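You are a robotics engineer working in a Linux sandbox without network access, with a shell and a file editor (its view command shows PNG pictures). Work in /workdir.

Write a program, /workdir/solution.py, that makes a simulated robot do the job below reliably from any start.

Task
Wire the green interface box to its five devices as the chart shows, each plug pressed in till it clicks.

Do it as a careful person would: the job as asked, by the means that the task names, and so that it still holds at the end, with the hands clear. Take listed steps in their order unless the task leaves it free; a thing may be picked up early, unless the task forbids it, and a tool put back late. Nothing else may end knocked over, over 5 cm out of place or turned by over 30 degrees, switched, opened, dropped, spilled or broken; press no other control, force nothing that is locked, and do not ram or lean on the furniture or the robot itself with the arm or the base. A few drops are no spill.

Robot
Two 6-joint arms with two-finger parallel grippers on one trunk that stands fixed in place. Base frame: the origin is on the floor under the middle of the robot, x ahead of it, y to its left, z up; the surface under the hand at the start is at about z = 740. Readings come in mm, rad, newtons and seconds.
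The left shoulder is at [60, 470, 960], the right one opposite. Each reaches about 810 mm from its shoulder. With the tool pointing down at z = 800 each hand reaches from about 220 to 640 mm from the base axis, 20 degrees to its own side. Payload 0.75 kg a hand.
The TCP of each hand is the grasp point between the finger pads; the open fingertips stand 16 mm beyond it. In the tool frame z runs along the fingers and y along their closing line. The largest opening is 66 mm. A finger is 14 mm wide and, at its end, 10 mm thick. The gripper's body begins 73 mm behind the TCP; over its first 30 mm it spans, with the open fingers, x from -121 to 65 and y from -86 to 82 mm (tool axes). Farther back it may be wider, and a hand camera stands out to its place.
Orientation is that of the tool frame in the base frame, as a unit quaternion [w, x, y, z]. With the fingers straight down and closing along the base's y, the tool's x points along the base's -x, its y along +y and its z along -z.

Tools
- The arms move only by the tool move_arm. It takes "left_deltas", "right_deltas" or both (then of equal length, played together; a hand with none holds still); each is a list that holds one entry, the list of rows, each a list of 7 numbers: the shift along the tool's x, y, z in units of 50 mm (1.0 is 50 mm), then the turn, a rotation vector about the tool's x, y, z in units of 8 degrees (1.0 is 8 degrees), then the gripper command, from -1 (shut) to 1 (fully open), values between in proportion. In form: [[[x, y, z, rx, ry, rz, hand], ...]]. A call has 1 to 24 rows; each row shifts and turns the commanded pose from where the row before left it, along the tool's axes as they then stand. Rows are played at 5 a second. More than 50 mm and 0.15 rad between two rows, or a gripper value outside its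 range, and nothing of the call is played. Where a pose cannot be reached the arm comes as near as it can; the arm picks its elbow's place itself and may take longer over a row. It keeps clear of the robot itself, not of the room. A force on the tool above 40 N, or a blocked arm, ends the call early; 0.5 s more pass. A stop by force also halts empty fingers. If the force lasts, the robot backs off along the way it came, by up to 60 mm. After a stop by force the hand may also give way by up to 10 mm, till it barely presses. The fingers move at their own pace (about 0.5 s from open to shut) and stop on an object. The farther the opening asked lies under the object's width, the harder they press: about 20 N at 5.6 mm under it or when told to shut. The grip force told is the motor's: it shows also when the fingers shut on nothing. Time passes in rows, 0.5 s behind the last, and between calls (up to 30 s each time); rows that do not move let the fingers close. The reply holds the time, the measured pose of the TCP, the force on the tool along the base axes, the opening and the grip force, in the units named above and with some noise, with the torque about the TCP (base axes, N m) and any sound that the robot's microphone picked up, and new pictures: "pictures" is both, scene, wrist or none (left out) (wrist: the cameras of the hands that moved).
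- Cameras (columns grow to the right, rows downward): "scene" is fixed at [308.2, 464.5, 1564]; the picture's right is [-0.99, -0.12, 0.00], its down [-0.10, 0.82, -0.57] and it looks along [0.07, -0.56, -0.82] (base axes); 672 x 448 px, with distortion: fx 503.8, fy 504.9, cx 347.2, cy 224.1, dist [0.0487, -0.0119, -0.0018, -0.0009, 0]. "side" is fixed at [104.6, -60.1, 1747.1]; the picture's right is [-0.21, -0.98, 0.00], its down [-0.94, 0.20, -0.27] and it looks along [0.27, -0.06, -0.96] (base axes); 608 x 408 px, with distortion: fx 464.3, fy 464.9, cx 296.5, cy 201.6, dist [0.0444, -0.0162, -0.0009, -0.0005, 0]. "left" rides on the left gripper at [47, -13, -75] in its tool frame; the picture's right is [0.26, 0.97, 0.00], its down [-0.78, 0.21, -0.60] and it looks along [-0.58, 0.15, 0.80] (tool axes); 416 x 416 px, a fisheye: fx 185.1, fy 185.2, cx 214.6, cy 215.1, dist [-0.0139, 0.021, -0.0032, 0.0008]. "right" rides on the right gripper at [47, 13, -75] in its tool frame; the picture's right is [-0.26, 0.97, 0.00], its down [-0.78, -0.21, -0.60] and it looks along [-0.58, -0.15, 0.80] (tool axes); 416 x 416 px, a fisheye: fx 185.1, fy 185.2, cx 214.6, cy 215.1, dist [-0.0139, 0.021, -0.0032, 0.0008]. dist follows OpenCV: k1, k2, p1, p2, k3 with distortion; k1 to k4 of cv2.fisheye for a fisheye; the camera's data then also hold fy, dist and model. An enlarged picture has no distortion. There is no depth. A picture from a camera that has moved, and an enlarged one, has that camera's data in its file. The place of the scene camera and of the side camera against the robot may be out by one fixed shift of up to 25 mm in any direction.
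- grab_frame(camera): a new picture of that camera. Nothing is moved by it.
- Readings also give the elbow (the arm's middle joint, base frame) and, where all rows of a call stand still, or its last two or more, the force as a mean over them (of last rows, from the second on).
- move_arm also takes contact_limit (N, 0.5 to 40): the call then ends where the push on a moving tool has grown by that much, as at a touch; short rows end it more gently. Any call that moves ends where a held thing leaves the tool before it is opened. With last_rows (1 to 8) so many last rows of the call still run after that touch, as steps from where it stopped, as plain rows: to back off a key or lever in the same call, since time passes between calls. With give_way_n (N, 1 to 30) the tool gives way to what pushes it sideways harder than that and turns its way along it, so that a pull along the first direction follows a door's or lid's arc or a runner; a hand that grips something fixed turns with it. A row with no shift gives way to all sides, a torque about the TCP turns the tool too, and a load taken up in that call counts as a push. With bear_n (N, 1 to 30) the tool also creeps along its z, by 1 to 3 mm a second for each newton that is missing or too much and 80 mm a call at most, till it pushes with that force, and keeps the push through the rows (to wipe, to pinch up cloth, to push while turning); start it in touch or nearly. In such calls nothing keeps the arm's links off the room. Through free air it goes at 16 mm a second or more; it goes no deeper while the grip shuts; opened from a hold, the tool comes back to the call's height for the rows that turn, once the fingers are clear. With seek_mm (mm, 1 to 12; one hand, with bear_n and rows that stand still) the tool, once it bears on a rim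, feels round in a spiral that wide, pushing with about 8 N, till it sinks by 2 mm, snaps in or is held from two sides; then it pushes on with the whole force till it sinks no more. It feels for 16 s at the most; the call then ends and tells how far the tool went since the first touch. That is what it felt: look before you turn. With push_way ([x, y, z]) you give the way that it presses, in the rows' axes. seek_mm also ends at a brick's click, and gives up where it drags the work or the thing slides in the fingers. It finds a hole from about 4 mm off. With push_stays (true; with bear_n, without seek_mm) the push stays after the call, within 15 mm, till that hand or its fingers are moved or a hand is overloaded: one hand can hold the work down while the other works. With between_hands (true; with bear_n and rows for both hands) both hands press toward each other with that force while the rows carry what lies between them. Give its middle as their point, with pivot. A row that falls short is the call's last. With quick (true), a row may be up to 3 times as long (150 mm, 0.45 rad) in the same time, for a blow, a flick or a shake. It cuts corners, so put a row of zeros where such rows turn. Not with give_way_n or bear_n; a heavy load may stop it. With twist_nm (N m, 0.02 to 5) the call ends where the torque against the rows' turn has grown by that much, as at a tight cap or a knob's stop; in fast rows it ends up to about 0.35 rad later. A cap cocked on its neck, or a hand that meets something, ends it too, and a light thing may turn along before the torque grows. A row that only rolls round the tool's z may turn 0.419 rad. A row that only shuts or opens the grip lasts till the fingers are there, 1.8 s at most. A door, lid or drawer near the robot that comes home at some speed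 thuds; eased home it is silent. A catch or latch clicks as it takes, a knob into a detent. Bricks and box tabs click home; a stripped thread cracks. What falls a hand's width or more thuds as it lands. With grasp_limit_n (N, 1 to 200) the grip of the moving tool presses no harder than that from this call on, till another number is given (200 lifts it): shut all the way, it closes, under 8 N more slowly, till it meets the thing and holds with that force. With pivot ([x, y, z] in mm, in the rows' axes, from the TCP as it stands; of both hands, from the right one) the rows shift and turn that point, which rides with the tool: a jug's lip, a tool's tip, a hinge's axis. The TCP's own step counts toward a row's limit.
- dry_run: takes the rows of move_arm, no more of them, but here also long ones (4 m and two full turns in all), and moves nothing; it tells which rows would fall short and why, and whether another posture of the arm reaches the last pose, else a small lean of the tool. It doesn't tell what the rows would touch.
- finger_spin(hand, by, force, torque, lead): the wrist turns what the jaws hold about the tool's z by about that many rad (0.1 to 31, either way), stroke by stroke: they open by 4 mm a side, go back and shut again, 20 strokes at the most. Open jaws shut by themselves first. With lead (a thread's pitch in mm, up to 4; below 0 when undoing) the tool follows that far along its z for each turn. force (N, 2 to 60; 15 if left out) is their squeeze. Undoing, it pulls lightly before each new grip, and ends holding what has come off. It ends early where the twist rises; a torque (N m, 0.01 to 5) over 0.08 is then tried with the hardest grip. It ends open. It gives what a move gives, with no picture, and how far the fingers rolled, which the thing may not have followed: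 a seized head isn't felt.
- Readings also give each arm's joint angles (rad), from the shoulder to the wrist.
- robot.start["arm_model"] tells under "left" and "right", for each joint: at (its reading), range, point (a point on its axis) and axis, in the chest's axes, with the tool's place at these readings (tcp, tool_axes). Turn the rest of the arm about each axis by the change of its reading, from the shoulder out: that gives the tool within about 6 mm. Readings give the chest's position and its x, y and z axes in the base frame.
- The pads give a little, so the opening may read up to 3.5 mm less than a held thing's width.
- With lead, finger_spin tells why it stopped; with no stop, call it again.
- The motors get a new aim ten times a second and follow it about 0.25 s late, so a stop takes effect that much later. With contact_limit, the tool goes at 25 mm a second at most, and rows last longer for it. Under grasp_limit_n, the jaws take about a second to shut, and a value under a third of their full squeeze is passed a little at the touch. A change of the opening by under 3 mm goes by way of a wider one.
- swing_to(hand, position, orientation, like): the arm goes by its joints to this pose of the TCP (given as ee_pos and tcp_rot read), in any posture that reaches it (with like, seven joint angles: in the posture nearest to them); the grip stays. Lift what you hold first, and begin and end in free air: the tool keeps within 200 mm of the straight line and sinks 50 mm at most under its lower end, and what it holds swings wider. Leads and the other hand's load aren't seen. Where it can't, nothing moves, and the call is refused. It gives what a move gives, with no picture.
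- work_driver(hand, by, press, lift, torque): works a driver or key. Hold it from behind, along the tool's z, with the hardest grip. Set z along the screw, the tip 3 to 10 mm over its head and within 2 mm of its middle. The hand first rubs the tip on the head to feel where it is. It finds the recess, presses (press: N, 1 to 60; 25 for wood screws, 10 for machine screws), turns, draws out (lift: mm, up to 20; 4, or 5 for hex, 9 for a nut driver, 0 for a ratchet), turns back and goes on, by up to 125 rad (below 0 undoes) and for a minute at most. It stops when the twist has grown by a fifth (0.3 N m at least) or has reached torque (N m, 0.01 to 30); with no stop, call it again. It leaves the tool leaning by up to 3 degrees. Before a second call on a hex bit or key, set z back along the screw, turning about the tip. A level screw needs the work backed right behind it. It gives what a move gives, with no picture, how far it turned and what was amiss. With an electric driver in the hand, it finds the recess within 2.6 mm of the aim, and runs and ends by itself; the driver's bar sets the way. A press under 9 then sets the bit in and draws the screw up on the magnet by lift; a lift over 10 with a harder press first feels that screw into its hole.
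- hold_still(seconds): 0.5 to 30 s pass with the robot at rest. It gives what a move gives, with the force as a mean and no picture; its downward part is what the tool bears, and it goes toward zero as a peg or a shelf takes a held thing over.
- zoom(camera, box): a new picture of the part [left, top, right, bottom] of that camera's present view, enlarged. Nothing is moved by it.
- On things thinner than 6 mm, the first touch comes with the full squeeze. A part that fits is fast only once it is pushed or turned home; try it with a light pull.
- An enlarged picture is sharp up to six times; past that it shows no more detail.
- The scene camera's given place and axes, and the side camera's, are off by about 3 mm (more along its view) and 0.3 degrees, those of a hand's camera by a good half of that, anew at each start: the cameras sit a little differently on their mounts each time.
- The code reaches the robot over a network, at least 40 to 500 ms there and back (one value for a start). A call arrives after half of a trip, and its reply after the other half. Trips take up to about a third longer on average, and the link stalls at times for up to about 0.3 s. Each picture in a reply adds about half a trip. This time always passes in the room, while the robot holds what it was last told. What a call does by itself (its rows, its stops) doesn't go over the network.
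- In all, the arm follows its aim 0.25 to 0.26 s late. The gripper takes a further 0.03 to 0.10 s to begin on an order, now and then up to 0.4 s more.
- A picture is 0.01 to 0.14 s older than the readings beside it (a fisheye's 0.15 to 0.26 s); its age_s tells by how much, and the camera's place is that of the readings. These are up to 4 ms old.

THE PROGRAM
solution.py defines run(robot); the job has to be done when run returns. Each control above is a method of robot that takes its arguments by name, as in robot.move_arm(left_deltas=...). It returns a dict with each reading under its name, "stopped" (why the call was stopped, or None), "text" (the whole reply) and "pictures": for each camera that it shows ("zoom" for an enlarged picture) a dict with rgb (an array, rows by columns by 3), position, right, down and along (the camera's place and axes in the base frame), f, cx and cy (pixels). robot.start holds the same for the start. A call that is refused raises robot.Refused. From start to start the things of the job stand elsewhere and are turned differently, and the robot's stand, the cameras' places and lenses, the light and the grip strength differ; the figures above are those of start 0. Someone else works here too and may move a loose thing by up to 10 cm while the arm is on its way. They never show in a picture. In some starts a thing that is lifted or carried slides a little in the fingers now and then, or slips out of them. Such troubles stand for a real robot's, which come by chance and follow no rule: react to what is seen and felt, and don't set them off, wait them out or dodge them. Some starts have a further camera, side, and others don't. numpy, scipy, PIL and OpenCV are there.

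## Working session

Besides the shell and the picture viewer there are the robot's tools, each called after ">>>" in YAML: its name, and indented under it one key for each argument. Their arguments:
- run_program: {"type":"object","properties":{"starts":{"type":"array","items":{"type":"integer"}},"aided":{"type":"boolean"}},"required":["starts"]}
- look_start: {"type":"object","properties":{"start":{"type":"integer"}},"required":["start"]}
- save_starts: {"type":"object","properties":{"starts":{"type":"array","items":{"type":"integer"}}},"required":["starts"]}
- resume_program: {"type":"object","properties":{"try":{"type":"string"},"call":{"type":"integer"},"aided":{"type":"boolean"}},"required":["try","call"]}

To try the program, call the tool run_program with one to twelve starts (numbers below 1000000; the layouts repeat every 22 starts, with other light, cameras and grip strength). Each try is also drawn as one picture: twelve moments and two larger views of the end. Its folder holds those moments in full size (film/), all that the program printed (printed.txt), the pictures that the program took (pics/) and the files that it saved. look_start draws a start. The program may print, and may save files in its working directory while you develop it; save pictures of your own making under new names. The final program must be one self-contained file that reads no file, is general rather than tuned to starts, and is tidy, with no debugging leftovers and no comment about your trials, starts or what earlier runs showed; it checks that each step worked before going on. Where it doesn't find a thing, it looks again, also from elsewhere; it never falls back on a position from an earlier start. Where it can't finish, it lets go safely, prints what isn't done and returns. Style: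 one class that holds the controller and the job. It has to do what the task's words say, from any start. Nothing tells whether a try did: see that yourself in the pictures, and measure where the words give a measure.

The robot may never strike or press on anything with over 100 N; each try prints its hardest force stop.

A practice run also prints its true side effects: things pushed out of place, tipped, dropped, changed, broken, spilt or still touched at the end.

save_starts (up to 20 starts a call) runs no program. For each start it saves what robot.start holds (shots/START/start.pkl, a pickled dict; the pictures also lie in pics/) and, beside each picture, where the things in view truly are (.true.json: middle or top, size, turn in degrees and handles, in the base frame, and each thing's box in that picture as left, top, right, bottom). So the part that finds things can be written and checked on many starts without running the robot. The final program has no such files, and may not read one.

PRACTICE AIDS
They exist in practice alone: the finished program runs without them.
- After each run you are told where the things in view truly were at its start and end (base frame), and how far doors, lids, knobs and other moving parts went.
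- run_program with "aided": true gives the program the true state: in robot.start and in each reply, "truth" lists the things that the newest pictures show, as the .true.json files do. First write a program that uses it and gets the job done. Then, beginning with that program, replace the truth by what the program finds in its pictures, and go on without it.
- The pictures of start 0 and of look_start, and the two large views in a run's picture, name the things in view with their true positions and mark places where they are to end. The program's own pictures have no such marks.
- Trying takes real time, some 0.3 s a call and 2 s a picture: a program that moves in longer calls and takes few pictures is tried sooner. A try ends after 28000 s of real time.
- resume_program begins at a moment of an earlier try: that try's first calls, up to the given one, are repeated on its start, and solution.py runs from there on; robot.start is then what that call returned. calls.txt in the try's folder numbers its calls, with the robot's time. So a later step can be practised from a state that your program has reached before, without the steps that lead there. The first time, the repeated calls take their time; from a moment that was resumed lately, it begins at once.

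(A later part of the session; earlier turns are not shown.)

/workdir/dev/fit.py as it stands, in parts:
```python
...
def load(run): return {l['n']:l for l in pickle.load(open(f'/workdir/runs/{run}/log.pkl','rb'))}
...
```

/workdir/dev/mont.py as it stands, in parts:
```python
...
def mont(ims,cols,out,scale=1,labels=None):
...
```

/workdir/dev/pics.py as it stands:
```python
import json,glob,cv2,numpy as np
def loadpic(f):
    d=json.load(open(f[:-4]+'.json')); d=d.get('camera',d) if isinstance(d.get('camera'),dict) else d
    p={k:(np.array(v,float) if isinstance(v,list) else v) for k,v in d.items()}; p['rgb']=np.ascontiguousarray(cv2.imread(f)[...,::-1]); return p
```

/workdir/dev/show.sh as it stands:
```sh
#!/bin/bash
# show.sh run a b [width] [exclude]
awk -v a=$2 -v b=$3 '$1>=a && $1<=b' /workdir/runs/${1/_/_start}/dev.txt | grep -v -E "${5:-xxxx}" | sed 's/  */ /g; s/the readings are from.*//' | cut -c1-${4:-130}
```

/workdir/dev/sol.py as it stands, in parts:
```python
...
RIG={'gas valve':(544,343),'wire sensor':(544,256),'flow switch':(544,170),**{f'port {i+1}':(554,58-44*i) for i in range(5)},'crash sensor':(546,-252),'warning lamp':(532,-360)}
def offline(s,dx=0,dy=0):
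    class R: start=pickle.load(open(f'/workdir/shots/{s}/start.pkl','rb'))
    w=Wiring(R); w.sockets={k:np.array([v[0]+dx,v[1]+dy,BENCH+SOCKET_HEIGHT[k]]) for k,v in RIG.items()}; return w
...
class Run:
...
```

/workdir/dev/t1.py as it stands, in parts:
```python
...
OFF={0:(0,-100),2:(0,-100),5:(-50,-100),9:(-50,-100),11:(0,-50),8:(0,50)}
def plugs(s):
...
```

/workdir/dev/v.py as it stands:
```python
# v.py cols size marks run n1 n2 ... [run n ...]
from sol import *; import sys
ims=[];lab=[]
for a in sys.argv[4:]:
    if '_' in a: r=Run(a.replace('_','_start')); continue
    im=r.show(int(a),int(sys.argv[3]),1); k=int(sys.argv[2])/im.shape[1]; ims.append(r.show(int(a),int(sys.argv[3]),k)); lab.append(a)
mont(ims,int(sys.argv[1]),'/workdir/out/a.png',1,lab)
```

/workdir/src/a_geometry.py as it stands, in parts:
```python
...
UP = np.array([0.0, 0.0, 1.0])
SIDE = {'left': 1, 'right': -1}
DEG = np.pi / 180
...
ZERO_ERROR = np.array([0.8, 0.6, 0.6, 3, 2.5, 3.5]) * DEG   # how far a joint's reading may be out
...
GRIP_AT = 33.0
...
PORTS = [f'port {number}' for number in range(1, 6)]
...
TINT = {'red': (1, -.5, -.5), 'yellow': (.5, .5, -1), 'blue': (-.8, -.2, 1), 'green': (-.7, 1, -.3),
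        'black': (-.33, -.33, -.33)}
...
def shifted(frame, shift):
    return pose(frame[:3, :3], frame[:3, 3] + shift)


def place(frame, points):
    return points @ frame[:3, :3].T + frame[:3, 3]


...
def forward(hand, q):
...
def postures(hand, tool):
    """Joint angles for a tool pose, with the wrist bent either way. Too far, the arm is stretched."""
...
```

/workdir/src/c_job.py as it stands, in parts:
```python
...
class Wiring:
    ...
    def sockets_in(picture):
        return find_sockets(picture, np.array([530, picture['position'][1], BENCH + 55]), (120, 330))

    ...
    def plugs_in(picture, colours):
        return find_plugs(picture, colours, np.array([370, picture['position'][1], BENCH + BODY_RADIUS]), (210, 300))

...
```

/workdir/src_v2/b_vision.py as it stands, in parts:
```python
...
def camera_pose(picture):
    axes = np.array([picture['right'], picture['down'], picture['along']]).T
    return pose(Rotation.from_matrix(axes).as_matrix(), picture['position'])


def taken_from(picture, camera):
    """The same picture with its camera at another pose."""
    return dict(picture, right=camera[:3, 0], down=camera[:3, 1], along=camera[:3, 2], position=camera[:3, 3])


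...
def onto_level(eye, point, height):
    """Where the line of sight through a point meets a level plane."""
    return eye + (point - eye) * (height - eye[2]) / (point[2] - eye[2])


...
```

```bash
cd /workdir/dev; cat > c1.py <<'E'
# collect survey marks of runs
from t1 import *
import sys
out={}
for d in sorted(glob.glob('/workdir/runs/013_*')+glob.glob('/workdir/runs/017_*')+glob.glob('/workdir/runs/019_*')):
    files=[f for f in sorted(glob.glob(d+'/pics/*.png'),key=lambda f:int(f.split('/')[-1].split('_')[0])) if '/000_' not in f][:8]
    s=int(d.split('start')[1])%22; w=offline(s); P=[]
    for f in files:
        p=loadpic(f); h='left' if 'left' in f else 'right'
        if 'zoom' in f: continue
        q=postures(h,camera_pose(p)@inv(w.mount[h]))[0]; p=dict(taken_from(p,forward(h,q)@w.mount[h]),hand=h,joints=q)
        m={name: point for name, (_, point) in w.sockets_in(p).items()}
        for colour, pl in w.plugs_in(p, list(TINT)).items():
            m.update({(colour, direction[1] > 0): tip - GRIP_AT * direction for score, tip, direction in pl[::-1] if score > 0.55})
        P.append((h,q,camera_pose(p),m))
    out[d.split('/')[-1]]=(s,w.mount,P); print(d,len(P),[len(p[3]) for p in P],flush=True)
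pickle.dump(out,open('/workdir/out/marks.pkl','wb'))
E
time python3 c1.py
```

```text
/workdir/runs/013_start10 4 [6, 7, 6, 3]
/workdir/runs/013_start11 4 [6, 7, 4, 8]
/workdir/runs/013_start12 4 [7, 7, 5, 4]
/workdir/runs/013_start13 4 [7, 7, 4, 4]
/workdir/runs/013_start2 4 [6, 6, 3, 10]
/workdir/runs/013_start3 4 [7, 7, 4, 3]
/workdir/runs/013_start4 4 [7, 7, 4, 3]
/workdir/runs/013_start5 4 [4, 6, 1, 2]
/workdir/runs/013_start6 4 [7, 6, 4, 3]
/workdir/runs/013_start7 4 [7, 7, 5, 3]
/workdir/runs/013_start8 4 [8, 6, 4, 4]
/workdir/runs/013_start9 4 [5, 6, 2, 7]
/workdir/runs/017_start0 8 [10, 5, 6, 7, 9, 9, 6, 10]
/workdir/runs/017_start4 8 [9, 4, 7, 5, 8, 3, 7, 5]
/workdir/runs/017_start8 8 [10, 9, 7, 6, 10, 4, 7, 6]
/workdir/runs/017_start9 8 [9, 3, 5, 6, 8, 7, 7, 5]
/workdir/runs/019_start22 8 [10, 5, 5, 7, 9, 8, 6, 10]
/workdir/runs/019_start27 8 [9, 3, 5, 6, 8, 7, 5, 6]
/workdir/runs/019_start29 8 [10, 5, 7, 6, 8, 3, 6, 5]
/workdir/runs/019_start36 8 [8, 4, 7, 7, 11, 9, 7, 6]
/workdir/runs/019_start40 8 [9, 4, 7, 12, 9, 4, 7, 6]
/workdir/runs/019_start43 8 [11, 4, 8, 5, 9, 8, 6, 5]
real	1m7.022s
user	1m5.783s
sys	0m1.741s
```

```bash
cd /workdir/dev; cat > c2.py <<'E'
from t1 import *
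D={k:v for k,v in pickle.load(open('/workdir/out/marks.pkl','rb')).items() if len(v[2])==8}
OFF.update({14:(0,50),18:(0,50)})
def solve(mount,P,sig,scale,prior=ZERO_ERROR):
    def spots_of(x):
        zero=dict(zip(SIDE,x.reshape(2,6)*prior)); spots={}
        for h,q,C,m in P:
            cam=forward(h,q+zero[h])@mount[h]; ch=cam@inv(C)
            for n,p in m.items(): spots.setdefault(n,[]).append(onto_level(cam[:3,3],place(ch,p),p[2])[:2])
        return spots
    def misfit(x):
        gaps=[]
        for n,g in spots_of(x).items():
            g=np.array(g)
            for i,a in enumerate(g):
                for b in g[:i]:
                    r=(a-b)/sig; k=norm(r)/scale+1e-9
                    gaps.append(r*np.sqrt(np.log1p(k*k))/k*np.sqrt(2/len(g))*(0.5 if n in PORTS else 1))
        return np.concatenate([x,*gaps])
    x=least_squares(misfit,np.zeros(12)).x if sig<100 else np.zeros(12)
    return x,spots_of(x)
for sig,scale in ((999,1),(3,2),(5,2),(8,2),(12,2)):
    print('sig',sig,scale); A=[];S=[]
    for k,(s,mount,P) in D.items():
        x,spots=solve(mount,P,sig,scale); T,_=plugs(s); E=[]
        for n,g in spots.items():
            for p in g:
                if n in RIG: t=np.add(RIG[n],OFF.get(s,(0,0)))
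                else: t=min((q[1][:2]-GRIP_AT*q[2][:2] for q in T[n[0]]),key=lambda t:norm(t-p))
                if norm(p-t)<70: E.append(p-t)
        E=np.array(E); A.append(E.mean(0)); S.append(E.std(0))
        if sig in(999,5): print('  ',k,x.reshape(2,6)*ZERO_ERROR/DEG if 0 else (x.reshape(2,6)*ZERO_ERROR/DEG).ravel(),'mean',E.mean(0),'sd',E.std(0))
    print('  rms mean',np.sqrt(np.mean(np.square(A),0)),'mean',np.mean(A,0),'sd',np.mean(S,0))
E
time python3 c2.py
```

```text
sig 999 1
   017_start0 [0. 0. 0. 0. 0. 0. 0. 0. 0. 0. 0. 0.] mean [ 0.1 -1.7] sd [16.4  7.7]
   017_start4 [0. 0. 0. 0. 0. 0. 0. 0. 0. 0. 0. 0.] mean [-7.3 11.3] sd [9.1 7.3]
   017_start8 [0. 0. 0. 0. 0. 0. 0. 0. 0. 0. 0. 0.] mean [-5.8  3.7] sd [11.2 10.8]
   017_start9 [0. 0. 0. 0. 0. 0. 0. 0. 0. 0. 0. 0.] mean [-1.2  1.7] sd [7.  7.5]
   019_start22 [0. 0. 0. 0. 0. 0. 0. 0. 0. 0. 0. 0.] mean [-2.2 -2.7] sd [16.7  8.6]
   019_start27 [0. 0. 0. 0. 0. 0. 0. 0. 0. 0. 0. 0.] mean [ 0.9 -3.8] sd [4.9 6.5]
   019_start29 [0. 0. 0. 0. 0. 0. 0. 0. 0. 0. 0. 0.] mean [-8.5  1.4] sd [9.1 7.7]
   019_start36 [0. 0. 0. 0. 0. 0. 0. 0. 0. 0. 0. 0.] mean [ -2.4 -13.8] sd [11.8 14.4]
   019_start40 [0. 0. 0. 0. 0. 0. 0. 0. 0. 0. 0. 0.] mean [ 4.2 -7.7] sd [19.5  9.8]
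   019_start43 [0. 0. 0. 0. 0. 0. 0. 0. 0. 0. 0. 0.] mean [4.6 1. ] sd [9.3 6.1]
  rms mean [4.6 6.5] mean [-1.8 -1.1] sd [11.5  8.6]
sig 3 2
  rms mean [6.  4.4] mean [ 3.  -1.7] sd [3.4 2.7]
sig 5 2
   017_start0 [ 0.   0.3  0.1 -2.5 -0.6  3.7 -0.3  0.1 -0.2  1.5 -0.1  2.8] mean [4.5 4.6] sd [2.6 1.8]
   017_start4 [ 0.1  0.2 -0.1  0.1 -1.9  0.6  0.2  0.2  0.  -3.6  1.1 -0.4] mean [ 3.3 -7.2] sd [4.1 3.9]
   017_start8 [-0.3  0.3 -0.2  0.9 -1.4  0.2  0.2 -0.1 -0.1 -2.6 -1.2  2.3] mean [ 7.2 -2.9] sd [1.5 2.4]
   017_start9 [ 0.2  0.1 -0.2 -0.8 -1.2  1.3  0.1  0.  -0.2  0.1 -0.6 -2.7] mean [ 5.5 -0.5] sd [1.7 1.9]
   019_start22 [ 0.5  0.5  0.1 -2.1 -0.9  4.4 -0.3  0.4 -0.3  2.   0.7  3.3] mean [-4.9 -1.2] sd [4. 2.]
   019_start27 [ 0.1 -0.2 -0.1 -0.9  1.1  1.3 -0.1 -0.3 -0.2 -0.   1.3  1.7] mean [ 0.7 -3.3] sd [1.6 1.6]
   019_start29 [-0.   0.2 -0.3 -0.3 -1.2  1.9  0.1  0.1 -0.2 -1.6 -1.4 -2.1] mean [ 4.2 -3.2] sd [2.8 2.3]
   019_start36 [-0.6  0.2 -0.1 -0.7 -0.6 -2.2 -0.3 -0.2 -0.3  1.8 -2.1  1.6] mean [8.2 2.8] sd [2.1 1.9]
   019_start40 [-0.3  0.2 -0.2  0.1  1.4 -3.  -0.8  0.  -0.5  4.5  1.2  2.1] mean [-10.    2.2] sd [7.9 5. ]
   019_start43 [-0.1  0.3 -0.3  2.5 -0.6 -1.2 -0.4  0.3 -0.2  1.8  1.2  2.3] mean [-6.8 -6.9] sd [3.5 4. ]
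  rms mean [6.1 4. ] mean [ 1.2 -1.6] sd [3.2 2.7]
sig 8 2
  rms mean [6.2 3.8] mean [ 0.1 -1.3] sd [3.2 2.7]
sig 12 2
  rms mean [5.7 3.4] mean [-0.5 -1.1] sd [3.2 2.8]
real	0m13.138s
user	0m13.220s
sys	0m0.118s
```

```bash
cd /workdir/dev; python3 - <<'E'
s=open('c2.py').read()
s=s.replace("def misfit(x):","def misfit(x,scale):").replace("x=least_squares(misfit,np.zeros(12)).x if sig<100 else np.zeros(12)","x=least_squares(misfit,least_squares(misfit,np.zeros(12),args=(4,)).x,args=(scale,)).x")
s=s.replace("((999,1),(3,2),(5,2),(8,2),(12,2))","((4,2),(5,2),(6,1.5))").replace("if sig in(999,5): print","if sig==5 and k[-2:] in('40','43','t4','22'): print('      ',[(n if n in RIG else n[0],np.round(np.array(g)-np.median(g,0)).astype(int).tolist()) for n,g in spots.items() if len(g)>1 and np.ptp(g,axis=0).max()>9]);print")
open('c3.py','w').write(s)
E
python3 c3.py
```

```text
sig 4 2
  rms mean [5.9 4.2] mean [ 1.9 -1.6] sd [3.2 2.7]
sig 5 2
       []
   017_start4 [ 0.1  0.2 -0.1  0.1 -1.9  0.6  0.2  0.2  0.  -3.6  1.1 -0.4] mean [ 3.3 -7.2] sd [4.1 3.9]
       [('port 5', [[5, 1], [-1, 3], [-5, -1], [1, -3]]), ('crash sensor', [[3, 3], [0, 0], [-9, -1]])]
   019_start22 [ 0.5  0.5  0.1 -2.1 -0.9  4.4 -0.3  0.4 -0.3  2.   0.7  3.3] mean [-4.9 -1.2] sd [4. 2.]
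       [('port 1', [[0, -6], [-6, 0], [5, 2]]), ('port 5', [[4, -5], [0, 5], [-4, 0]]), ('wire sensor', [[5, -9], [2, 1], [-11, 2], [-2, -1]]), ('crash sensor', [[17, -2], [0, 6], [0, 0], [-9, -2], [0, 1]]), ('flow switch', [[2, -8], [0, 0], [-13, 4]]), ('blue', [[4, -3], [2, 0], [-9, 0], [-2, 3]]), ('yellow', [[-5, -6], [0, 0], [7, 9]]), ('warning lamp', [[0, 6], [0, 0], [-9, -1]])]
   019_start40 [-0.3  0.2 -0.2  0.1  1.4 -3.  -0.8  0.  -0.5  4.5  1.2  2.1] mean [-10.    2.2] sd [7.9 5. ]
       [('gas valve', [[5, 0], [0, 1], [-34, -669]])]
   019_start43 [-0.1  0.3 -0.3  2.5 -0.6 -1.2 -0.4  0.3 -0.2  1.8  1.2  2.3] mean [-6.8 -6.9] sd [3.5 4. ]
  rms mean [6.1 4. ] mean [ 1.2 -1.6] sd [3.2 2.7]
sig 6 1.5
  rms mean [6. 4.] mean [ 0.8 -1.4] sd [3.2 2.7]
```

```bash
cd /workdir/dev; python3 - <<'E'
s=open('c3.py').read()
s=s.replace("zero=dict(zip(SIDE,x.reshape(2,6)*prior))","zero=dict(zip(SIDE,x[:12].reshape(2,6)*prior))").replace("cam=forward(h,q+zero[h])@mount[h];","cam=shifted(forward(h,q+zero[h])@mount[h],UP*x[12]*8);").replace("np.zeros(12)","np.zeros(13)")
s=s.replace("((4,2),(5,2),(6,1.5))","((4,2),)").replace("if sig==5 and k[-2:] in('40','43','t4','22'):","if 1:").replace("x.reshape(2,6)*ZERO_ERROR/DEG if 0 else (x.reshape(2,6)*ZERO_ERROR/DEG).ravel()","(x[:12].reshape(2,6)*ZERO_ERROR/DEG).ravel(),'dz %.1f'%(8*x[12])")
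open('c4.py','w').write(s)
E
python3 c4.py | cut -c1-200; python3 - <<'E'
import json,glob
for s in range(26):
    T=[t for f in glob.glob(f'/workdir/shots/{s}/pics/*scene*.true.json') for t in json.load(open(f))['things']]
    print(s,sorted({t['foot_top_z'][0] for t in T if t['name'].endswith('plug')}),end='; ')
E
cat ../runs/019_start40/printed.txt | head -20
```

```text
sig 4 2
       []
   017_start0 [ 0.   0.3  0.  -2.5 -0.6  3.7 -0.3  0.1 -0.3  1.4 -0.1  2.8] dz -0.9 mean [4.8 4.5] sd [2.6 1.7]
       []
   017_start4 [ 0.3 -0.  -0.4  0.2 -1.4  0.4  0.4 -0.1 -0.2 -3.7  1.6 -0.4] dz -4.6 mean [ 1.7 -7.4] sd [4.2 3.3]
       []
   017_start8 [-0.4  0.4 -0.3  0.9 -1.5  0.2  0.2  0.  -0.2 -2.7 -1.3  2.4] dz 0.6 mean [ 8.2 -2.8] sd [1.4 2.4]
       []
   017_start9 [ 0.3  0.1 -0.2 -0.8 -1.2  1.3  0.   0.1 -0.2  0.1 -0.6 -2.7] dz 0.4 mean [ 5.8 -0.5] sd [1.7 2. ]
       [('port 5', [[5, 1], [-1, 3], [-5, -1], [1, -2]]), ('crash sensor', [[3, 3], [0, 0], [-9, -1]])]
   019_start22 [ 0.6  0.4 -0.  -2.2 -0.8  4.4 -0.2  0.3 -0.4  1.9  1.   3.3] dz -1.8 mean [-4.9 -1.8] sd [4.  1.9]
       []
   019_start27 [ 0.1  0.2  0.1 -1.   0.8  1.5 -0.2  0.  -0.1  0.   0.9  1.7] dz 4.6 mean [ 1.8 -2.7] sd [1.5 2.1]
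       []
   019_start29 [-0.   0.3 -0.5 -0.4 -1.1  1.9  0.1  0.1 -0.2 -1.7 -1.4 -2.1] dz 0.0 mean [ 4.9 -3.3] sd [2.8 2.3]
       []
   019_start36 [-0.6  0.2 -0.2 -0.8 -0.6 -2.3 -0.4 -0.2 -0.3  1.8 -2.1  1.5] dz -0.2 mean [9.1 2.8] sd [2.1 1.9]
       [('port 1', [[0, -6], [-5, 0], [6, 3]]), ('wire sensor', [[5, -8], [2, 1], [-10, 1], [-2, -1]]), ('crash sensor', [[17, -3], [-1, 5], [0, 0], [-7, -2], [0, 1]]), ('flow switch', [[2, -7], [0, 0
   019_start40 [-0.6  0.3 -0.2  0.1  1.1 -3.1 -1.2  0.2 -0.6  4.6  0.7  1.8] dz 2.9 mean [-5.5  3. ] sd [8.5 5.1]
       [('gas valve', [[5, 0], [0, 1], [-35, -671]])]
   019_start43 [-0.2  0.5 -0.3  2.5 -0.8 -1.2 -0.5  0.5 -0.2  1.7  1.1  2.4] dz 2.0 mean [-5.1 -7.2] sd [3.6 3.7]
  rms mean [5.6 4.2] mean [ 2.1 -1.5] sd [3.2 2.6]
0 [739.0, 740.0]; 1 [737.0, 739.0, 740.0]; 2 [739.0, 740.0]; 3 [739.0, 740.0]; 4 [739.0, 740.0]; 5 [739.0, 740.0]; 6 [739.0, 740.0]; 7 [738.0, 739.0, 740.0]; 8 [739.0, 740.0]; 9 [737.0, 739.0, 740.0]; 10 [739.0, 740.0]; 11 [739.0, 740.0]; 12 [739.0, 740.0]; 13 [739.0, 740.0]; 14 [739.0, 740.0, 743.0]; 15 [739.0, 740.0]; 16 [739.0, 740.0]; 17 [739.0, 740.0]; 18 [738.0, 739.0, 740.0, 741.0]; 19 [739.0, 740.0]; 20 [739.0, 740.0]; 21 [736.0, 737.0, 738.0, 739.0, 740.0]; 22 [739.0, 740.0]; 23 [737.0, 739.0, 740.0]; 24 [739.0, 740.0]; 25 [739.0, 740.0]; 10 plugged; setbacks 1 real 1221s
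```

```bash
cd /workdir/dev; head -8 ../runs/019_start40/calls.txt | cut -c1-250; head -8 ../runs/019_start27/calls.txt | cut -c1-100; cat > c5.py <<'E'
from sol import *
D=pickle.load(open('/workdir/out/marks.pkl','rb'))
for k in ('019_start40','019_start27','019_start22'):
    r=Run(k); mv=[l for l in r.log if l[0]=='move']; s,mount,P=D[k]
    for i,(h,q,C,m) in enumerate(P):
        n=int(r.files[i].split('/')[-1].split('_')[0]); l=[l for l in mv if l[1]==n-1][0]
        age=json.load(open(r.files[i][:-4]+'.json')).get('age_s')
        print(k[-2:],h,(C@inv(mount[h]))[:3,3]-l[3][h+'_ee_pos'],age,np.round(q,2).tolist(),{n[0]+n[-1]:np.round(p[:2]-RIG[n]).astype(int).tolist() for n,p in m.items() if n in('crash sensor','wire sensor','port 1')})
E
python3 c5.py
```

```text
1 1.7 s swing_to
2 3.0 s swing_to
3 3.1 s grab_frame
4 4.6 s swing_to
5 4.7 s grab_frame
6 5.8 s swing_to
7 5.9 s grab_frame
8 7.2 s swing_to
1 1.4 s swing_to
2 3.4 s swing_to
3 3.9 s grab_frame
4 5.8 s swing_to
5 6.2 s grab_frame
6 7.8 s swing_to
7 8.2 s grab_frame
8 10.0 s swing_to
40 left [0.  0.1 0.3] 0.241 [0.99, 0.48, 1.23, -0.5, 1.18, 0.87] {'p1': [-3, 41], 'wr': [-23, 25], 'cr': [33, 19]}
40 left [-0.6  0.6 -0.5] 0.219 [0.6, 0.05, 1.86, -0.38, 0.86, 0.53] {'wr': [-13, 44]}Traceback (most recent call last):
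  File "/workdir/dev/c5.py", line 6, in <module>
    n=int(r.files[i].split('/')[-1].split('_')[0]); l=[l for l in mv if l[1]==n-1][0]
                                                      ~~~~~~~~~~~~~~~~~~~~~~~~~~~~^^^
IndexError: list index out of range
```

```bash
cd /workdir/dev; ls ../runs/019_start40/pics | grep png | sort -n | head -16 | tr '\n' ' '; sed -i 's/l=\[l for l in mv if l\[1\]==n-1\]\[0\]/l=[l for l in mv if l[1]<n][-1]/' c5.py; python3 c5.py; head -22 ../runs/019_start40/calls.txt | tr '\n' ';'
```

```text
000_left.png 000_right.png 000_scene.png 000_side.png 003_left.png 005_left.png 008_left.png 010_left.png 013_right.png 016_right.png 018_right.png 020_right.png 023_right.png 024_zoom.png 027_left.png 031_right.png 40 left [0.  0.1 0.3] 0.241 [0.99, 0.48, 1.23, -0.5, 1.18, 0.87] {'p1': [-3, 41], 'wr': [-23, 25], 'cr': [33, 19]}
40 left [-0.6  0.6 -0.5] 0.219 [0.6, 0.05, 1.86, -0.38, 0.86, 0.53] {'wr': [-13, 44]}
40 left [-0.9  0.4 -0.3] 0.237 [0.57, 0.0, 1.93, -0.06, 1.15, 0.33] {'wr': [-23, 55]}
40 left [-0.3  0.1  0.1] 0.226 [0.93, 0.34, 1.46, -0.14, 1.27, 0.7] {'p1': [-3, 57], 'wr': [-27, 48]}
40 right [ 0.8 -1.9 -0.3] 0.222 [1.0, 0.48, 1.24, -0.51, 1.18, 0.86] {'p1': [10, 62], 'cr': [38, 43]}
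40 right [82.4 18.1 25.2] 0.224 [0.61, 0.05, 1.86, -0.38, 0.86, 0.54] {'cr': [2, 43]}
40 right [   8.6 -176.4   -3. ] 0.209 [0.56, 0.01, 1.92, -0.06, 1.16, 0.32] {'cr': [-8, 44]}
40 right [-124.6  -71.1  -87.9] 0.231 [0.93, 0.33, 1.46, -0.14, 1.27, 0.69] {'cr': [35, 49]}
27 left [ 0.9 -0.  -0.2] 0.186 [1.0, 0.51, 1.21, -0.51, 1.19, 0.88] {'p1': [-54, -108], 'wr': [-51, -111]}
27 left [ 0.3  0.  -0.3] 0.17 [0.61, 0.05, 1.86, -0.38, 0.86, 0.54] {'wr': [-49, -108]}
27 left [-0.4  0.  -0.1] 0.182 [0.57, 0.01, 1.92, -0.06, 1.16, 0.32] {}
27 left [ 1.4 -0.3  0.5] 0.196 [0.93, 0.34, 1.45, -0.14, 1.28, 0.69] {'wr': [-53, -113]}
27 right [-21.2 207.8   4. ] 0.192 [1.0, 0.48, 1.23, -0.51, 1.18, 0.87] {'p1': [-49, -96], 'wr': [-56, -101], 'cr': [-40, -97]}
27 right [81.3 22.4 25.1] 0.167 [0.61, 0.05, 1.86, -0.38, 0.87, 0.54] {'p1': [-56, -102], 'cr': [-46, -101]}
27 right [   5.  -172.8   -4.1] 0.188 [0.57, 0.0, 1.92, -0.06, 1.16, 0.33] {'cr': [-50, -98]}
27 right [-62.9  76.9 -83.6] 0.169 [0.93, 0.34, 1.45, -0.14, 1.28, 0.7] {'cr': [-47, -93]}
22 left [-0.4  0.3 -0.2] 0.206 [0.99, 0.51, 1.21, -0.5, 1.18, 0.87] {'p1': [-18, -94], 'wr': [-9, -98]}
22 left [-0.6  0.5 -0.3] 0.193 [0.61, 0.05, 1.86, -0.38, 0.86, 0.54] {'wr': [-19, -97]}
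22 left [-1.   0.4 -0.1] 0.186 [0.57, 0.01, 1.92, -0.06, 1.16, 0.32] {}
22 left [-0.2  0.  -0.1] 0.206 [0.93, 0.34, 1.46, -0.13, 1.27, 0.69] {'wr': [-15, -111]}
22 right [-20.9 204.1   3.8] 0.214 [1.0, 0.47, 1.24, -0.51, 1.18, 0.87] {'p1': [13, -96], 'wr': [-6, -100], 'cr': [41, -125]}
22 right [81.8 18.3 26.2] 0.211 [0.61, 0.04, 1.86, -0.38, 0.86, 0.54] {'p1': [-19, -110], 'cr': [11, -110]}
22 right [   7.8 -177.8   -3.9] 0.217 [0.56, -0.0, 1.93, -0.06, 1.15, 0.32] {'cr': [1, -101]}
22 right [-97.6  67.7 -86.8] 0.191 [0.93, 0.33, 1.46, -0.14, 1.27, 0.7] {'p1': [11, -90]}
1 1.7 s swing_to;2 3.0 s swing_to;3 3.1 s grab_frame;4 4.6 s swing_to;5 4.7 s grab_frame;6 5.8 s swing_to;7 5.9 s grab_frame;8 7.2 s swing_to;9 7.3 s grab_frame;10 9.0 s swing_to;11 10.8 s swing_to;12 10.8 s grab_frame;13 12.3 s swing_to;14 12.4 s grab_frame;15 13.6 s swing_to;16 13.6 s grab_frame;17 14.9 s swing_to;18 15.0 s grab_frame;19 25.9 s swing_to;20 26.0 s grab_frame;21 26.1 s zoom;22 28.5 s swing_to;
```

```bash
cd /workdir/dev; ./show.sh 019_29 186 245 150 'miss|fit_plug' | head -90
```

```text
186 move r p [428.3 51. 761.1] F [-11, -20, 14] w 24.3
187 move r p [429.2 54.3 761.9] F [-8, -12, 10] w 13.3
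188 move r p [422.6 56. 792. ] F [9, 10, -6] w 13.3
189 PICKED [31.5 0.1 33. ] 29.0 w 13.3
190 move r p [392.7 -28.1 839.7] F [-8, -13, 0] w 13.3
191 move r p [432.3 -48.1 904. ] F [6, 14, -5] w 13.3
192 move r p [506.2 -79.8 889.1] F [-5, -6, 2] w 13.2
193 move r p [519. -82.2 880.8] F [-7, -7, 2] w 13.2
193 INSERT right -0 port 4
194 find_socket_again #67 
195 fit_ring #68 q0.35 at [571.5 -79.6 795.6] d[ 5.2 0. -3.4] n[-1.3 0.6]
196 move r p [556.4 -77.9 865.8] F [-8, -9, 3] w 13.2
197 fit_ring #69 q0.26 at [571.6 -79.7 795.9] d[ 0. -0.1 0.3] n[-1.9 0.4]
197 GAUGE across [-2.4 0.8] h 26.6 tilt [ 0.6 -2.3] held [31.9 -0.2 32.3] 27.0
198 move r p [557.1 -79.1 852.2] F [1, 0, 2] w 13.2
199 fit_ring #70 q0.21 at [571.8 -80.2 795.4] d[ 0.3 -0.5 -0.4] n[-1.7 0.4]
199 GAUGE across [-0.5 0.3] h 13.6 tilt [ 0. -0.3] held [31.9 -0.2 32.4] 26.8
200 move r p [557.3 -78.7 844.6] F [-6, -7, 4] w 13.2
201 fit_ring #71 q0.30 at [571.7 -80.1 796.5] d[ 0.1 -0.4 0.6] n[-2.5 0.8]
201 GAUGE across [-0.6 1.4] h 5.5 tilt [-0.5 0.1] held [31.9 -0.1 32.2] 27.6
202 move r p [557.1 -79.5 843. ] F [1, 2, 3] w 13.2
203 fit_ring #72 q0.32 at [571.5 -80.1 796.8] d[-0.2 0. 0.3] n[-2.5 0.5]
203 GAUGE across [-0.3 0.8] h 3.4 tilt [-0.5 -0.7] held [31.8 -0.1 32.6] 27.0
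204 move r p [558. -80.6 840.6] F [-2, -1, 6] w 13.2
205 move r p [558. -80.6 840.6] F [0, 2, 8] w 13.2
206 move r p [558. -80.8 840.5] F [-2, -2, 9] w 13.2
207 move r p [557.7 -80.9 840.5] F [-3, -4, 12] w 13.8
208 fit_ring #73 q0.39 at [572. -80.2 796.6] d[ 0.5 -0.1 -0.2] n[-2.4 0.4]
208 GAUGE across [-0.6 -0.3] h 1.3 tilt [-0.9 -0.2] held [32.1 0.1 31.9] 27.0
209 fit_ring #74 q0.41 at [572.3 -80.2 796.6] d[ 0.3 -0. -0.1] n[-2.6 0.3]
209 GAUGE across [-0.9 -0.3] h 1.3 tilt [-0.8 -0.4] held [32.1 0.1 31.9] 26.9
210 move r p [557.7 -80.8 840.5] F [-1, -3, -1] w 13.8
210 PRESSED False
211 move r p [556.4 -81.4 851.4] F [8, 9, -7] w 13.8
212 fit_ring #75 q0.36 at [572.1 -80. 796.1] d[ 0.6 0.1 -0.7] n[-1.9 0.2]
212 GAUGE across [-0.9 -1.4] h 12.8 tilt [-0.3 0.4] held [31.8 -0.1 32.5] 27.4
213 move r p [555.5 -80.1 853.3] F [-7, -10, 3] w 13.8
214 fit_ring #76 q0.36 at [572.4 -79.4 796.4] d[0.3 0.6 0.4] n[-2.1 0.2]
214 GAUGE across [-2.4 -1. ] h 14.3 tilt [0.2 0.1] held [31.8 -0.1 32.5] 27.5
215 move r p [557.8 -77.4 847.9] F [-9, -9, 3] w 13.8
216 fit_ring #77 q0.36 at [572.2 -80.2 796. ] d[-0.2 -0.8 -0.5] n[-2.1 0.3]
216 GAUGE across [0.3 2.4] h 9.2 tilt [ 0.4 -0. ] held [31.7 -0.1 32.7] 27.2
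217 move r p [559.5 -79.8 844.6] F [1, 3, 2] w 13.8
218 fit_ring #78 q0.33 at [572.1 -80.2 796.2] d[-0.1 0.1 0.2] n[-2.8 0.3]
218 GAUGE across [ 1.9 -0.1] h 5.6 tilt [ 0.6 -0.6] held [31.8 -0.1 32.7] 26.8
219 move r p [560.6 -79.2 840.5] F [-8, -8, 7] w 13.8
220 move r p [560.9 -78.9 840.6] F [1, 1, 5] w 13.8
221 move r p [560.7 -79.1 840.6] F [2, 1, 7] w 13.8
222 move r p [560. -79.9 840.6] F [2, 1, 9] w 13.8
223 fit_ring #79 q0.41 at [571.7 -80.6 796.9] d[-0.4 -0.4 0.7] n[-2.7 0.2]
223 GAUGE across [3.7 0.7] h 1.1 tilt [-0.5 1.7] held [31.3 0.1 33.3] 29.0
224 fit_ring #80 q0.40 at [571.6 -80.6 797. ] d[-0.1 0. 0. ] n[-2.7 0.4]
224 GAUGE across [3.6 0.8] h 1.0 tilt [-0.6 1.5] held [31.4 0.1 33.1] 28.8
225 move r p [559.8 -80.1 840.5] F [-4, -4, 0] w 13.8
225 PRESSED False
226 move r p [559.5 -80.7 851.3] F [9, 10, -8] w 13.8
227 fit_ring #81 q0.36 at [572.3 -80.2 795.8] d[ 0.3 -0. -0.4] n[-2.1 0.3]
227 GAUGE across [ 2.6 -0.7] h 12.8 tilt [-0.3 0.4] held [31.5 -0. 33.2] 27.7
228 move r p [556.1 -79.6 850.9] F [9, 11, -7] w 13.8
229 fit_ring #82 q0.33 at [572.9 -80.2 795.5] d[ 0.6 0. -0.3] n[-2.2 0.2]
229 GAUGE across [-1.6 0.1] h 12.7 tilt [0.4 0. ] held [31.6 -0. 33. ] 27.4
230 move r p [556.2 -78.7 848.6] F [-8, -10, 3] w 13.8
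231 fit_ring #83 q0.31 at [573.2 -80.3 795.8] d[ 0.3 -0.1 0.3] n[-2.2 0.2]
231 GAUGE across [-1.9 1.5] h 10.3 tilt [-0. 0.8] held [31.5 0. 33. ] 27.9
232 move r p [556.6 -79.5 845.4] F [0, 2, 4] w 13.8
233 fit_ring #84 q0.33 at [573.1 -79.9 796.2] d[-0.1 0.4 0.3] n[-2.8 0.5]
233 GAUGE across [-1.2 0.3] h 6.8 tilt [0. 0.4] held [31.6 -0. 33. ] 27.6
234 move r p [556.1 -79.9 841.7] F [-2, 0, 3] w 13.8
235 fit_ring #85 q0.36 at [573.1 -79.8 796.7] d[-0. 0.1 0.5] n[-2.7 0.2]
235 GAUGE across [-2.3 -0.2] h 2.7 tilt [0.2 0.6] held [31.6 0.1 32.7] 28.1
236 move r p [557.8 -79.6 840.5] F [-8, -8, 7] w 13.8
237 move r p [558.6 -79.4 840.4] F [-6, -6, 7] w 13.8
238 move r p [558.8 -79.5 840.3] F [-3, -2, 9] w 13.8
239 move r p [558.8 -79.6 840.4] F [2, 2, 8] w 13.8
240 fit_ring #86 q0.43 at [572.3 -80.1 796.8] d[-0.8 -0.3 0.1] n[-2.9 0.4]
240 GAUGE across [2.2 0.7] h 1.2 tilt [-0.5 1.6] held [31.1 0.1 33.5] 29.1
241 fit_ring #87 q0.43 at [572. -80.1 796.9] d[-0.2 0. 0.1] n[-2.9 0.5]
241 GAUGE across [2.4 0.6] h 1.1 tilt [-0.5 1.7] held [31.1 0. 33.4] 29.2
242 move r p [558.7 -79.8 840.4] F [0, 1, -1] w 13.8
242 PRESSED False
243 move r p [557.7 -80.9 850.6] F [7, 10, -7] w 13.8
244 fit_ring #88 q0.37 at [572.9 -80.3 795.7] d[-0.2 -0.5 -1. ] n[-2.2 0.1]
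244 GAUGE across [-0.2 -0.1] h 12.3 tilt [-0.9 0.5] held [31.6 -0.1 32.8] 28.0
245 move r p [556.8 -80.6 850.1] F [5, 6, -7] w 13.8
```

```bash
cd /workdir/dev; python3 v.py 3 420 1 019_29 67 68 69 72 73 79
```

```text
(no output)
```

View /workdir/out/a.png

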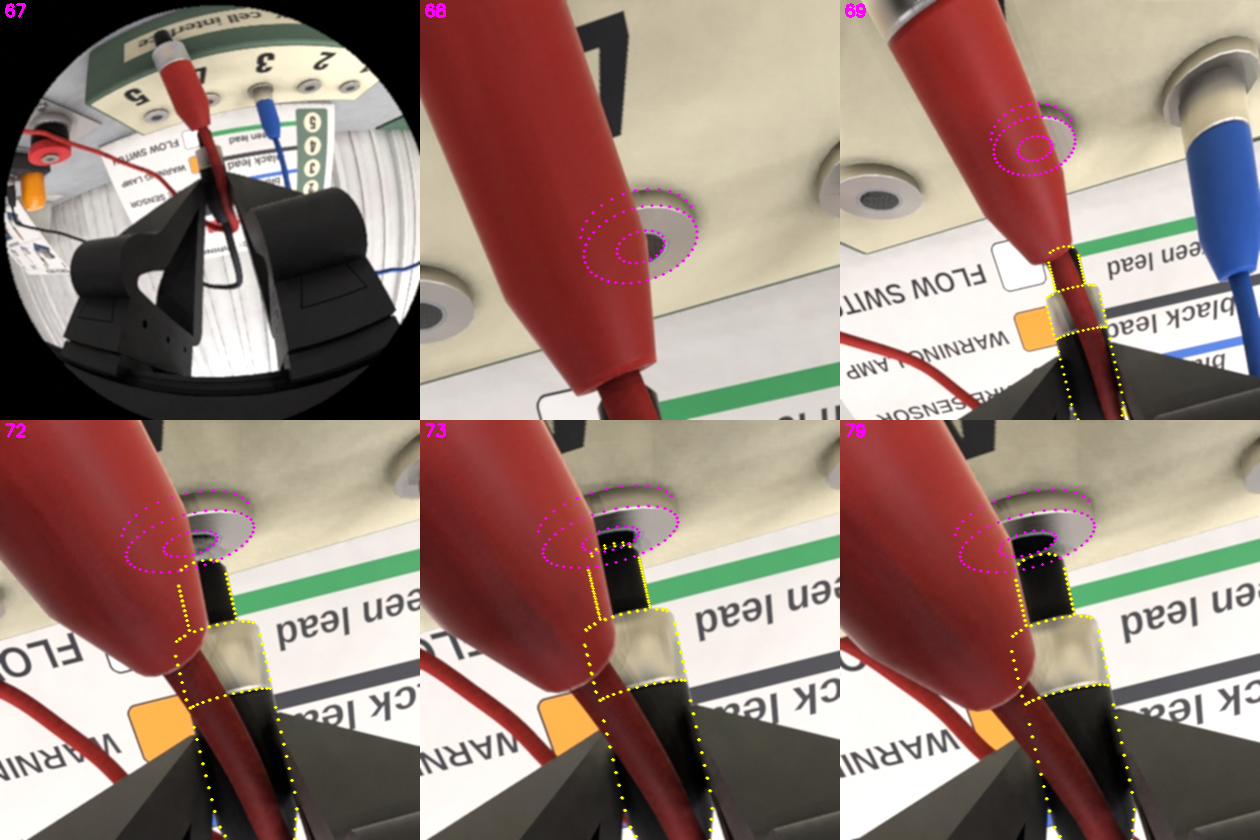

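```bash
cd /workdir/dev; ./show.sh 019_27 573 591 150 'miss|swin'; ./show.sh 019_22 611 644 150 'miss|swin'|head -8;  ./show.sh 019_43 84 92 150 'miss|swin'; ls ../runs/019_start27/film; python3 - <<'E'
from sol import *
ims=[cv2.imread(sorted(glob.glob(f'/workdir/runs/019_start27/film/*'))[i]) for i in (0,5,6,11)]
print([i.shape for i in ims]); mont(ims,2,'/workdir/out/a.png',1,list('abcd'))
E
```

```text
573 SEATED warning lamp bias [array([1.1, 0.2, 0. ])]
573 CONNECT black t=866
575 find_plugs #181 bla26(524,161,-83) bla20(452,268,142) bla20(430,161,-135)
577 find_plugs #182 bla25(524,160,-83) bla20(475,149,-90)
580 find_plugs #183 bla62(502,-67,120) bla34(461,-388,-128) bla29(533,-105,112) bla21(504,-71,-38)
580 SETBACK no hand can take the black plug
581 move r p [319.2 -93.3 957.3] F [5, 8, 1] w 27.6
582 move r p [319.2 -93.4 957.3] F [3, 6, 0] w 27.6
583 move r p [317.2 -95.3 985.9] F [1, -1, -5] w 27.6
584 move r p [ 310.4 -94.6 1095.7] F [-7, -11, -6] w 27.6
585 CONNECT black t=887
587 find_plugs #184 bla63(502,-68,120) bla34(460,-383,-135) bla24(505,-72,-38) bla23(561,-135,-38)
587 SETBACK no hand can take the black plug
588 move r p [318.5 -94. 957.2] F [5, 8, 1] w 27.6
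589 move r p [318.5 -94.1 957.1] F [6, 9, 1] w 27.6
590 move r p [316.7 -96.1 986.8] F [1, 0, -6] w 27.6
591 move r p [ 308.9 -95.4 1096.6] F [-6, -11, -7] w 27.6
611 SEATED port 4 bias [array([ 2.5, -0.3, 0.1])]
611 CONNECT black t=799
613 find_plugs #199 bla19(524,252,158) bla18(257,362,142) bla15(336,360,38)
616 find_plugs #200 bla39(216,-407,180) bla17(306,-403,7) bla17(477,-427,150) bla16(581,-517,-15)
619 find_plugs #201 bla17(528,61,68)
622 find_plugs #202 bla26(496,-392,-135) bla20(534,-306,-67) bla20(472,-159,-120) bla20(549,-91,7)
625 find_plugs #203 bla30(334,350,15) bla18(269,332,-15) bla16(425,408,128)
628 find_plugs #204 bla31(220,-395,165) bla26(309,-398,7) bla19(593,-454,-8) bla18(195,-392,165)
84 CONNECT yellow t=101
86 find_plugs #27 yel84(427,186,90) yel23(558,295,-90) yel19(580,380,52) yel15(436,137,68)
88 find_plugs #28 yel26(577,383,60) yel24(523,297,-135) yel17(407,105,-112)
90 find_plugs #29 yel53(427,186,90) yel27(518,528,-128)
00_0s.png
01_57s.png
02_102s.png
03_162s.png
04_254s.png
05_392s.png
06_601s.png
07_742s.png
08_918s.png
09_1132s.png
10_1392s.png
11_1638s.png
[(400, 640, 3), (400, 640, 3), (400, 640, 3), (400, 640, 3)]
```

View /workdir/out/a.png

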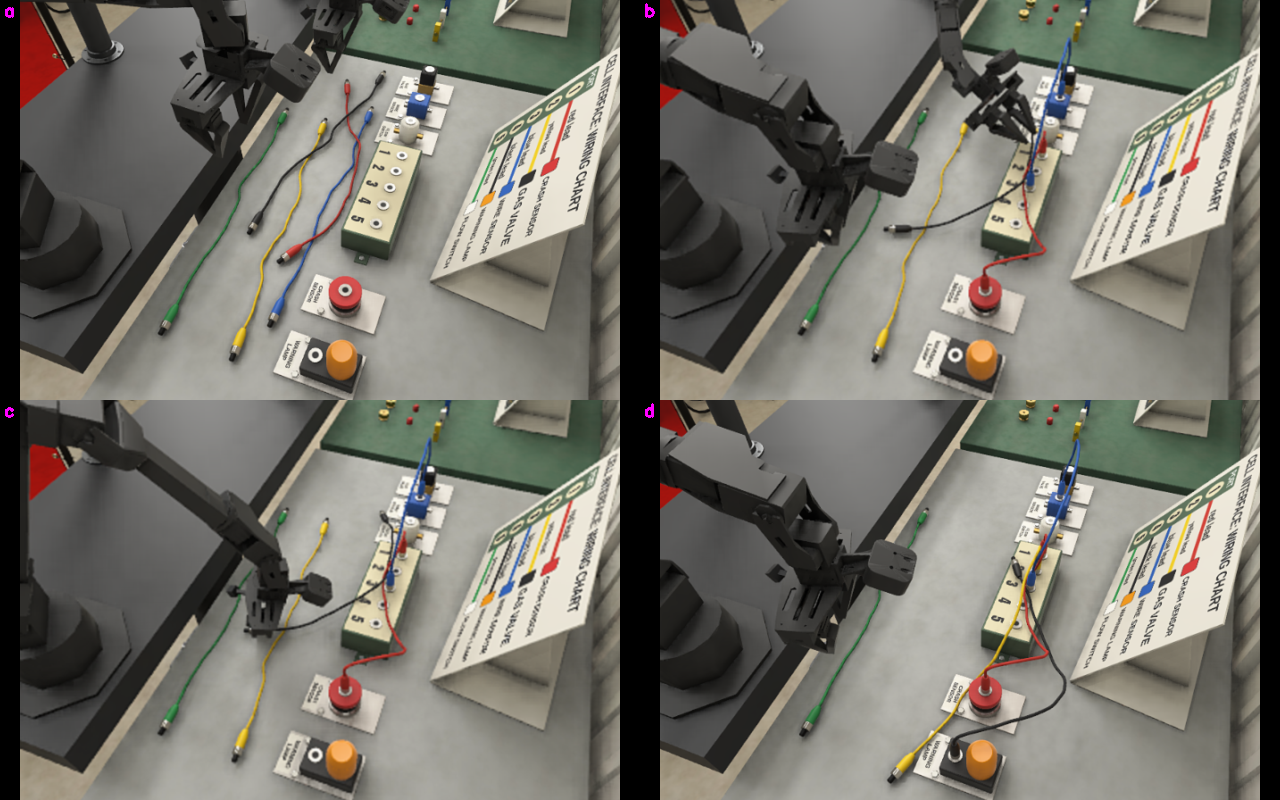

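```bash
cd /workdir/dev; ./show.sh 019_43 0 20 330 'miss|swin|find_so'; ./show.sh 019_43 91 100 150 'miss|swin'|head -5; cat lay2.py
```

```text
18 find_plugs #0 red84(452,341,82) red17(458,252,-75) yel95(419,200,82) yel27(409,92,-98) yel24(527,320,-135) blu68(390,151,105) blu27(524,229,-135) blu19(557,339,112) bla24(566,-157,-15) bla24(569,56,-15) bla19(549,114,52) bla16(568,9,23)
18 find_plugs #1 red95(443,333,82) yel48(412,199,82) yel20(544,303,-83) blu17(564,209,-75) bla17(526,330,-158) bla16(388,220,128)
18 find_plugs #2 red94(439,337,82) yel82(406,200,82) yel23(494,541,-128) yel16(506,317,-135) blu69(378,156,105) blu18(566,213,-75) blu16(502,236,-150) gre92(298,356,90) bla81(392,308,82) bla30(396,127,-52) bla21(213,447,180) bla19(408,189,172)
18 find_plugs #3 red88(449,343,82) red16(453,254,-75) yel88(416,202,82) yel26(520,325,-142) yel26(578,409,60) yel19(410,98,-90) blu68(387,151,105) gre89(306,359,90) bla88(400,311,82) bla32(570,2,38) bla26(573,49,-22) bla24(527,42,60)
18 find_plugs #4 red55(412,-247,-90) red20(530,-285,-173) red17(422,-158,75) bla37(532,-290,-128) bla25(565,-172,-38) bla21(517,-332,150) bla19(522,-30,75)
18 find_plugs #5 red35(398,-249,-90) blu85(455,-429,-83) bla20(535,-89,45)
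18 find_plugs #6 red96(394,-244,-90) blu86(451,-422,-83) gre81(280,-230,-90) bla86(343,-274,-90) bla16(534,-209,90) bla16(550,-297,-67) bla16(491,-370,112)
18 find_plugs #7 red92(408,-242,-90) yel26(408,-386,-90) yel18(390,115,-105) yel17(414,-243,-52) blu59(374,146,105) blu22(467,-428,-83) blu16(470,-339,75) gre84(294,-225,-90) bla81(355,-273,-90) bla29(568,-166,-38) bla27(574,-108,15) bla22(523,-25,-52)
18 ZERO [-0.5 2.7 -4.1 1.2 0.7 -1.5] [-2.4 1.1 -1.8 2.2 0.7 0.4]
18 find_plugs #0 red84(458,323,82) red17(462,234,-75) yel94(425,186,82) yel26(415,80,-98) yel24(529,299,-135) blu68(389,139,112) blu26(527,212,-135) blu19(557,321,112) bla24(569,-168,-15) bla24(572,44,-15) bla18(552,102,52) bla17(573,-6,-8)
18 find_plugs #1 red96(458,323,82) yel49(427,187,82) yel19(560,293,-83) bla16(403,207,128)
18 find_plugs #2 red94(455,322,82) yel82(422,184,82) yel26(516,521,-120) yel16(524,301,-135) blu68(395,137,105) blu17(519,218,-150) gre91(313,343,90) bla85(407,292,82) bla32(412,108,-52) bla21(230,434,180) bla19(425,171,172)
18 find_plugs #3 red90(455,320,82) red15(459,231,-75) yel87(424,184,82) yel26(524,303,-142) yel23(578,382,60) yel19(416,81,-90) blu68(393,136,105) gre87(314,340,90) bla87(409,292,82) bla32(576,-16,38) bla26(579,31,-22) bla24(533,24,60)
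18 find_plugs #4 red59(405,-245,-98) red26(516,-284,-173) red17(571,-339,-83) bla41(518,-287,-135) bla25(561,-177,-38) bla25(577,-218,52) bla22(498,-327,150)
18 find_plugs #5 red31(409,-248,-90) blu85(446,-427,-90)
18 find_plugs #6 red93(400,-241,-98) blu86(445,-421,-90) gre87(292,-219,-90) bla77(348,-268,-98) bla17(552,-305,-75) bla17(551,-215,75) bla15(488,-374,112)
18 find_plugs #7 red93(403,-241,-98) yel21(393,-382,-98) yel20(413,116,-105) blu68(396,150,105) blu55(446,-420,-90) blu15(456,-330,75) gre84(295,-220,-90) bla85(349,-269,-98) bla28(574,-119,15) bla25(565,-174,-38) bla22(532,-45,-60)
93 find_plugs #30 yel51(427,196,90) yel45(394,-380,-90) yel17(416,107,-105)
96 find_plugs #31 yel61(437,189,82)
99 find_plugs #32 yel40(398,-381,-90)
from sol import *
import sys
ims=[];lab=[]
for s in map(int,sys.argv[1:]):
    st=pickle.load(open(f'/workdir/shots/{s}/start.pkl','rb'))
    p=st['pictures'].get('side') or st['pictures']['scene']
    pts,im,seen=top_view(p,np.array([400,0,745.]),(210,520),1.3)
    ims.append(np.clip(im[::-1,::-1,::-1],0,255).astype(np.uint8)); lab.append(str(s))
mont(ims,2,'/workdir/out/a.png',1,lab)
```

```bash
cd /workdir/dev; python3 lay2.py 5 7 8 14 15 17 18 21
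```

```text
(no output)
```

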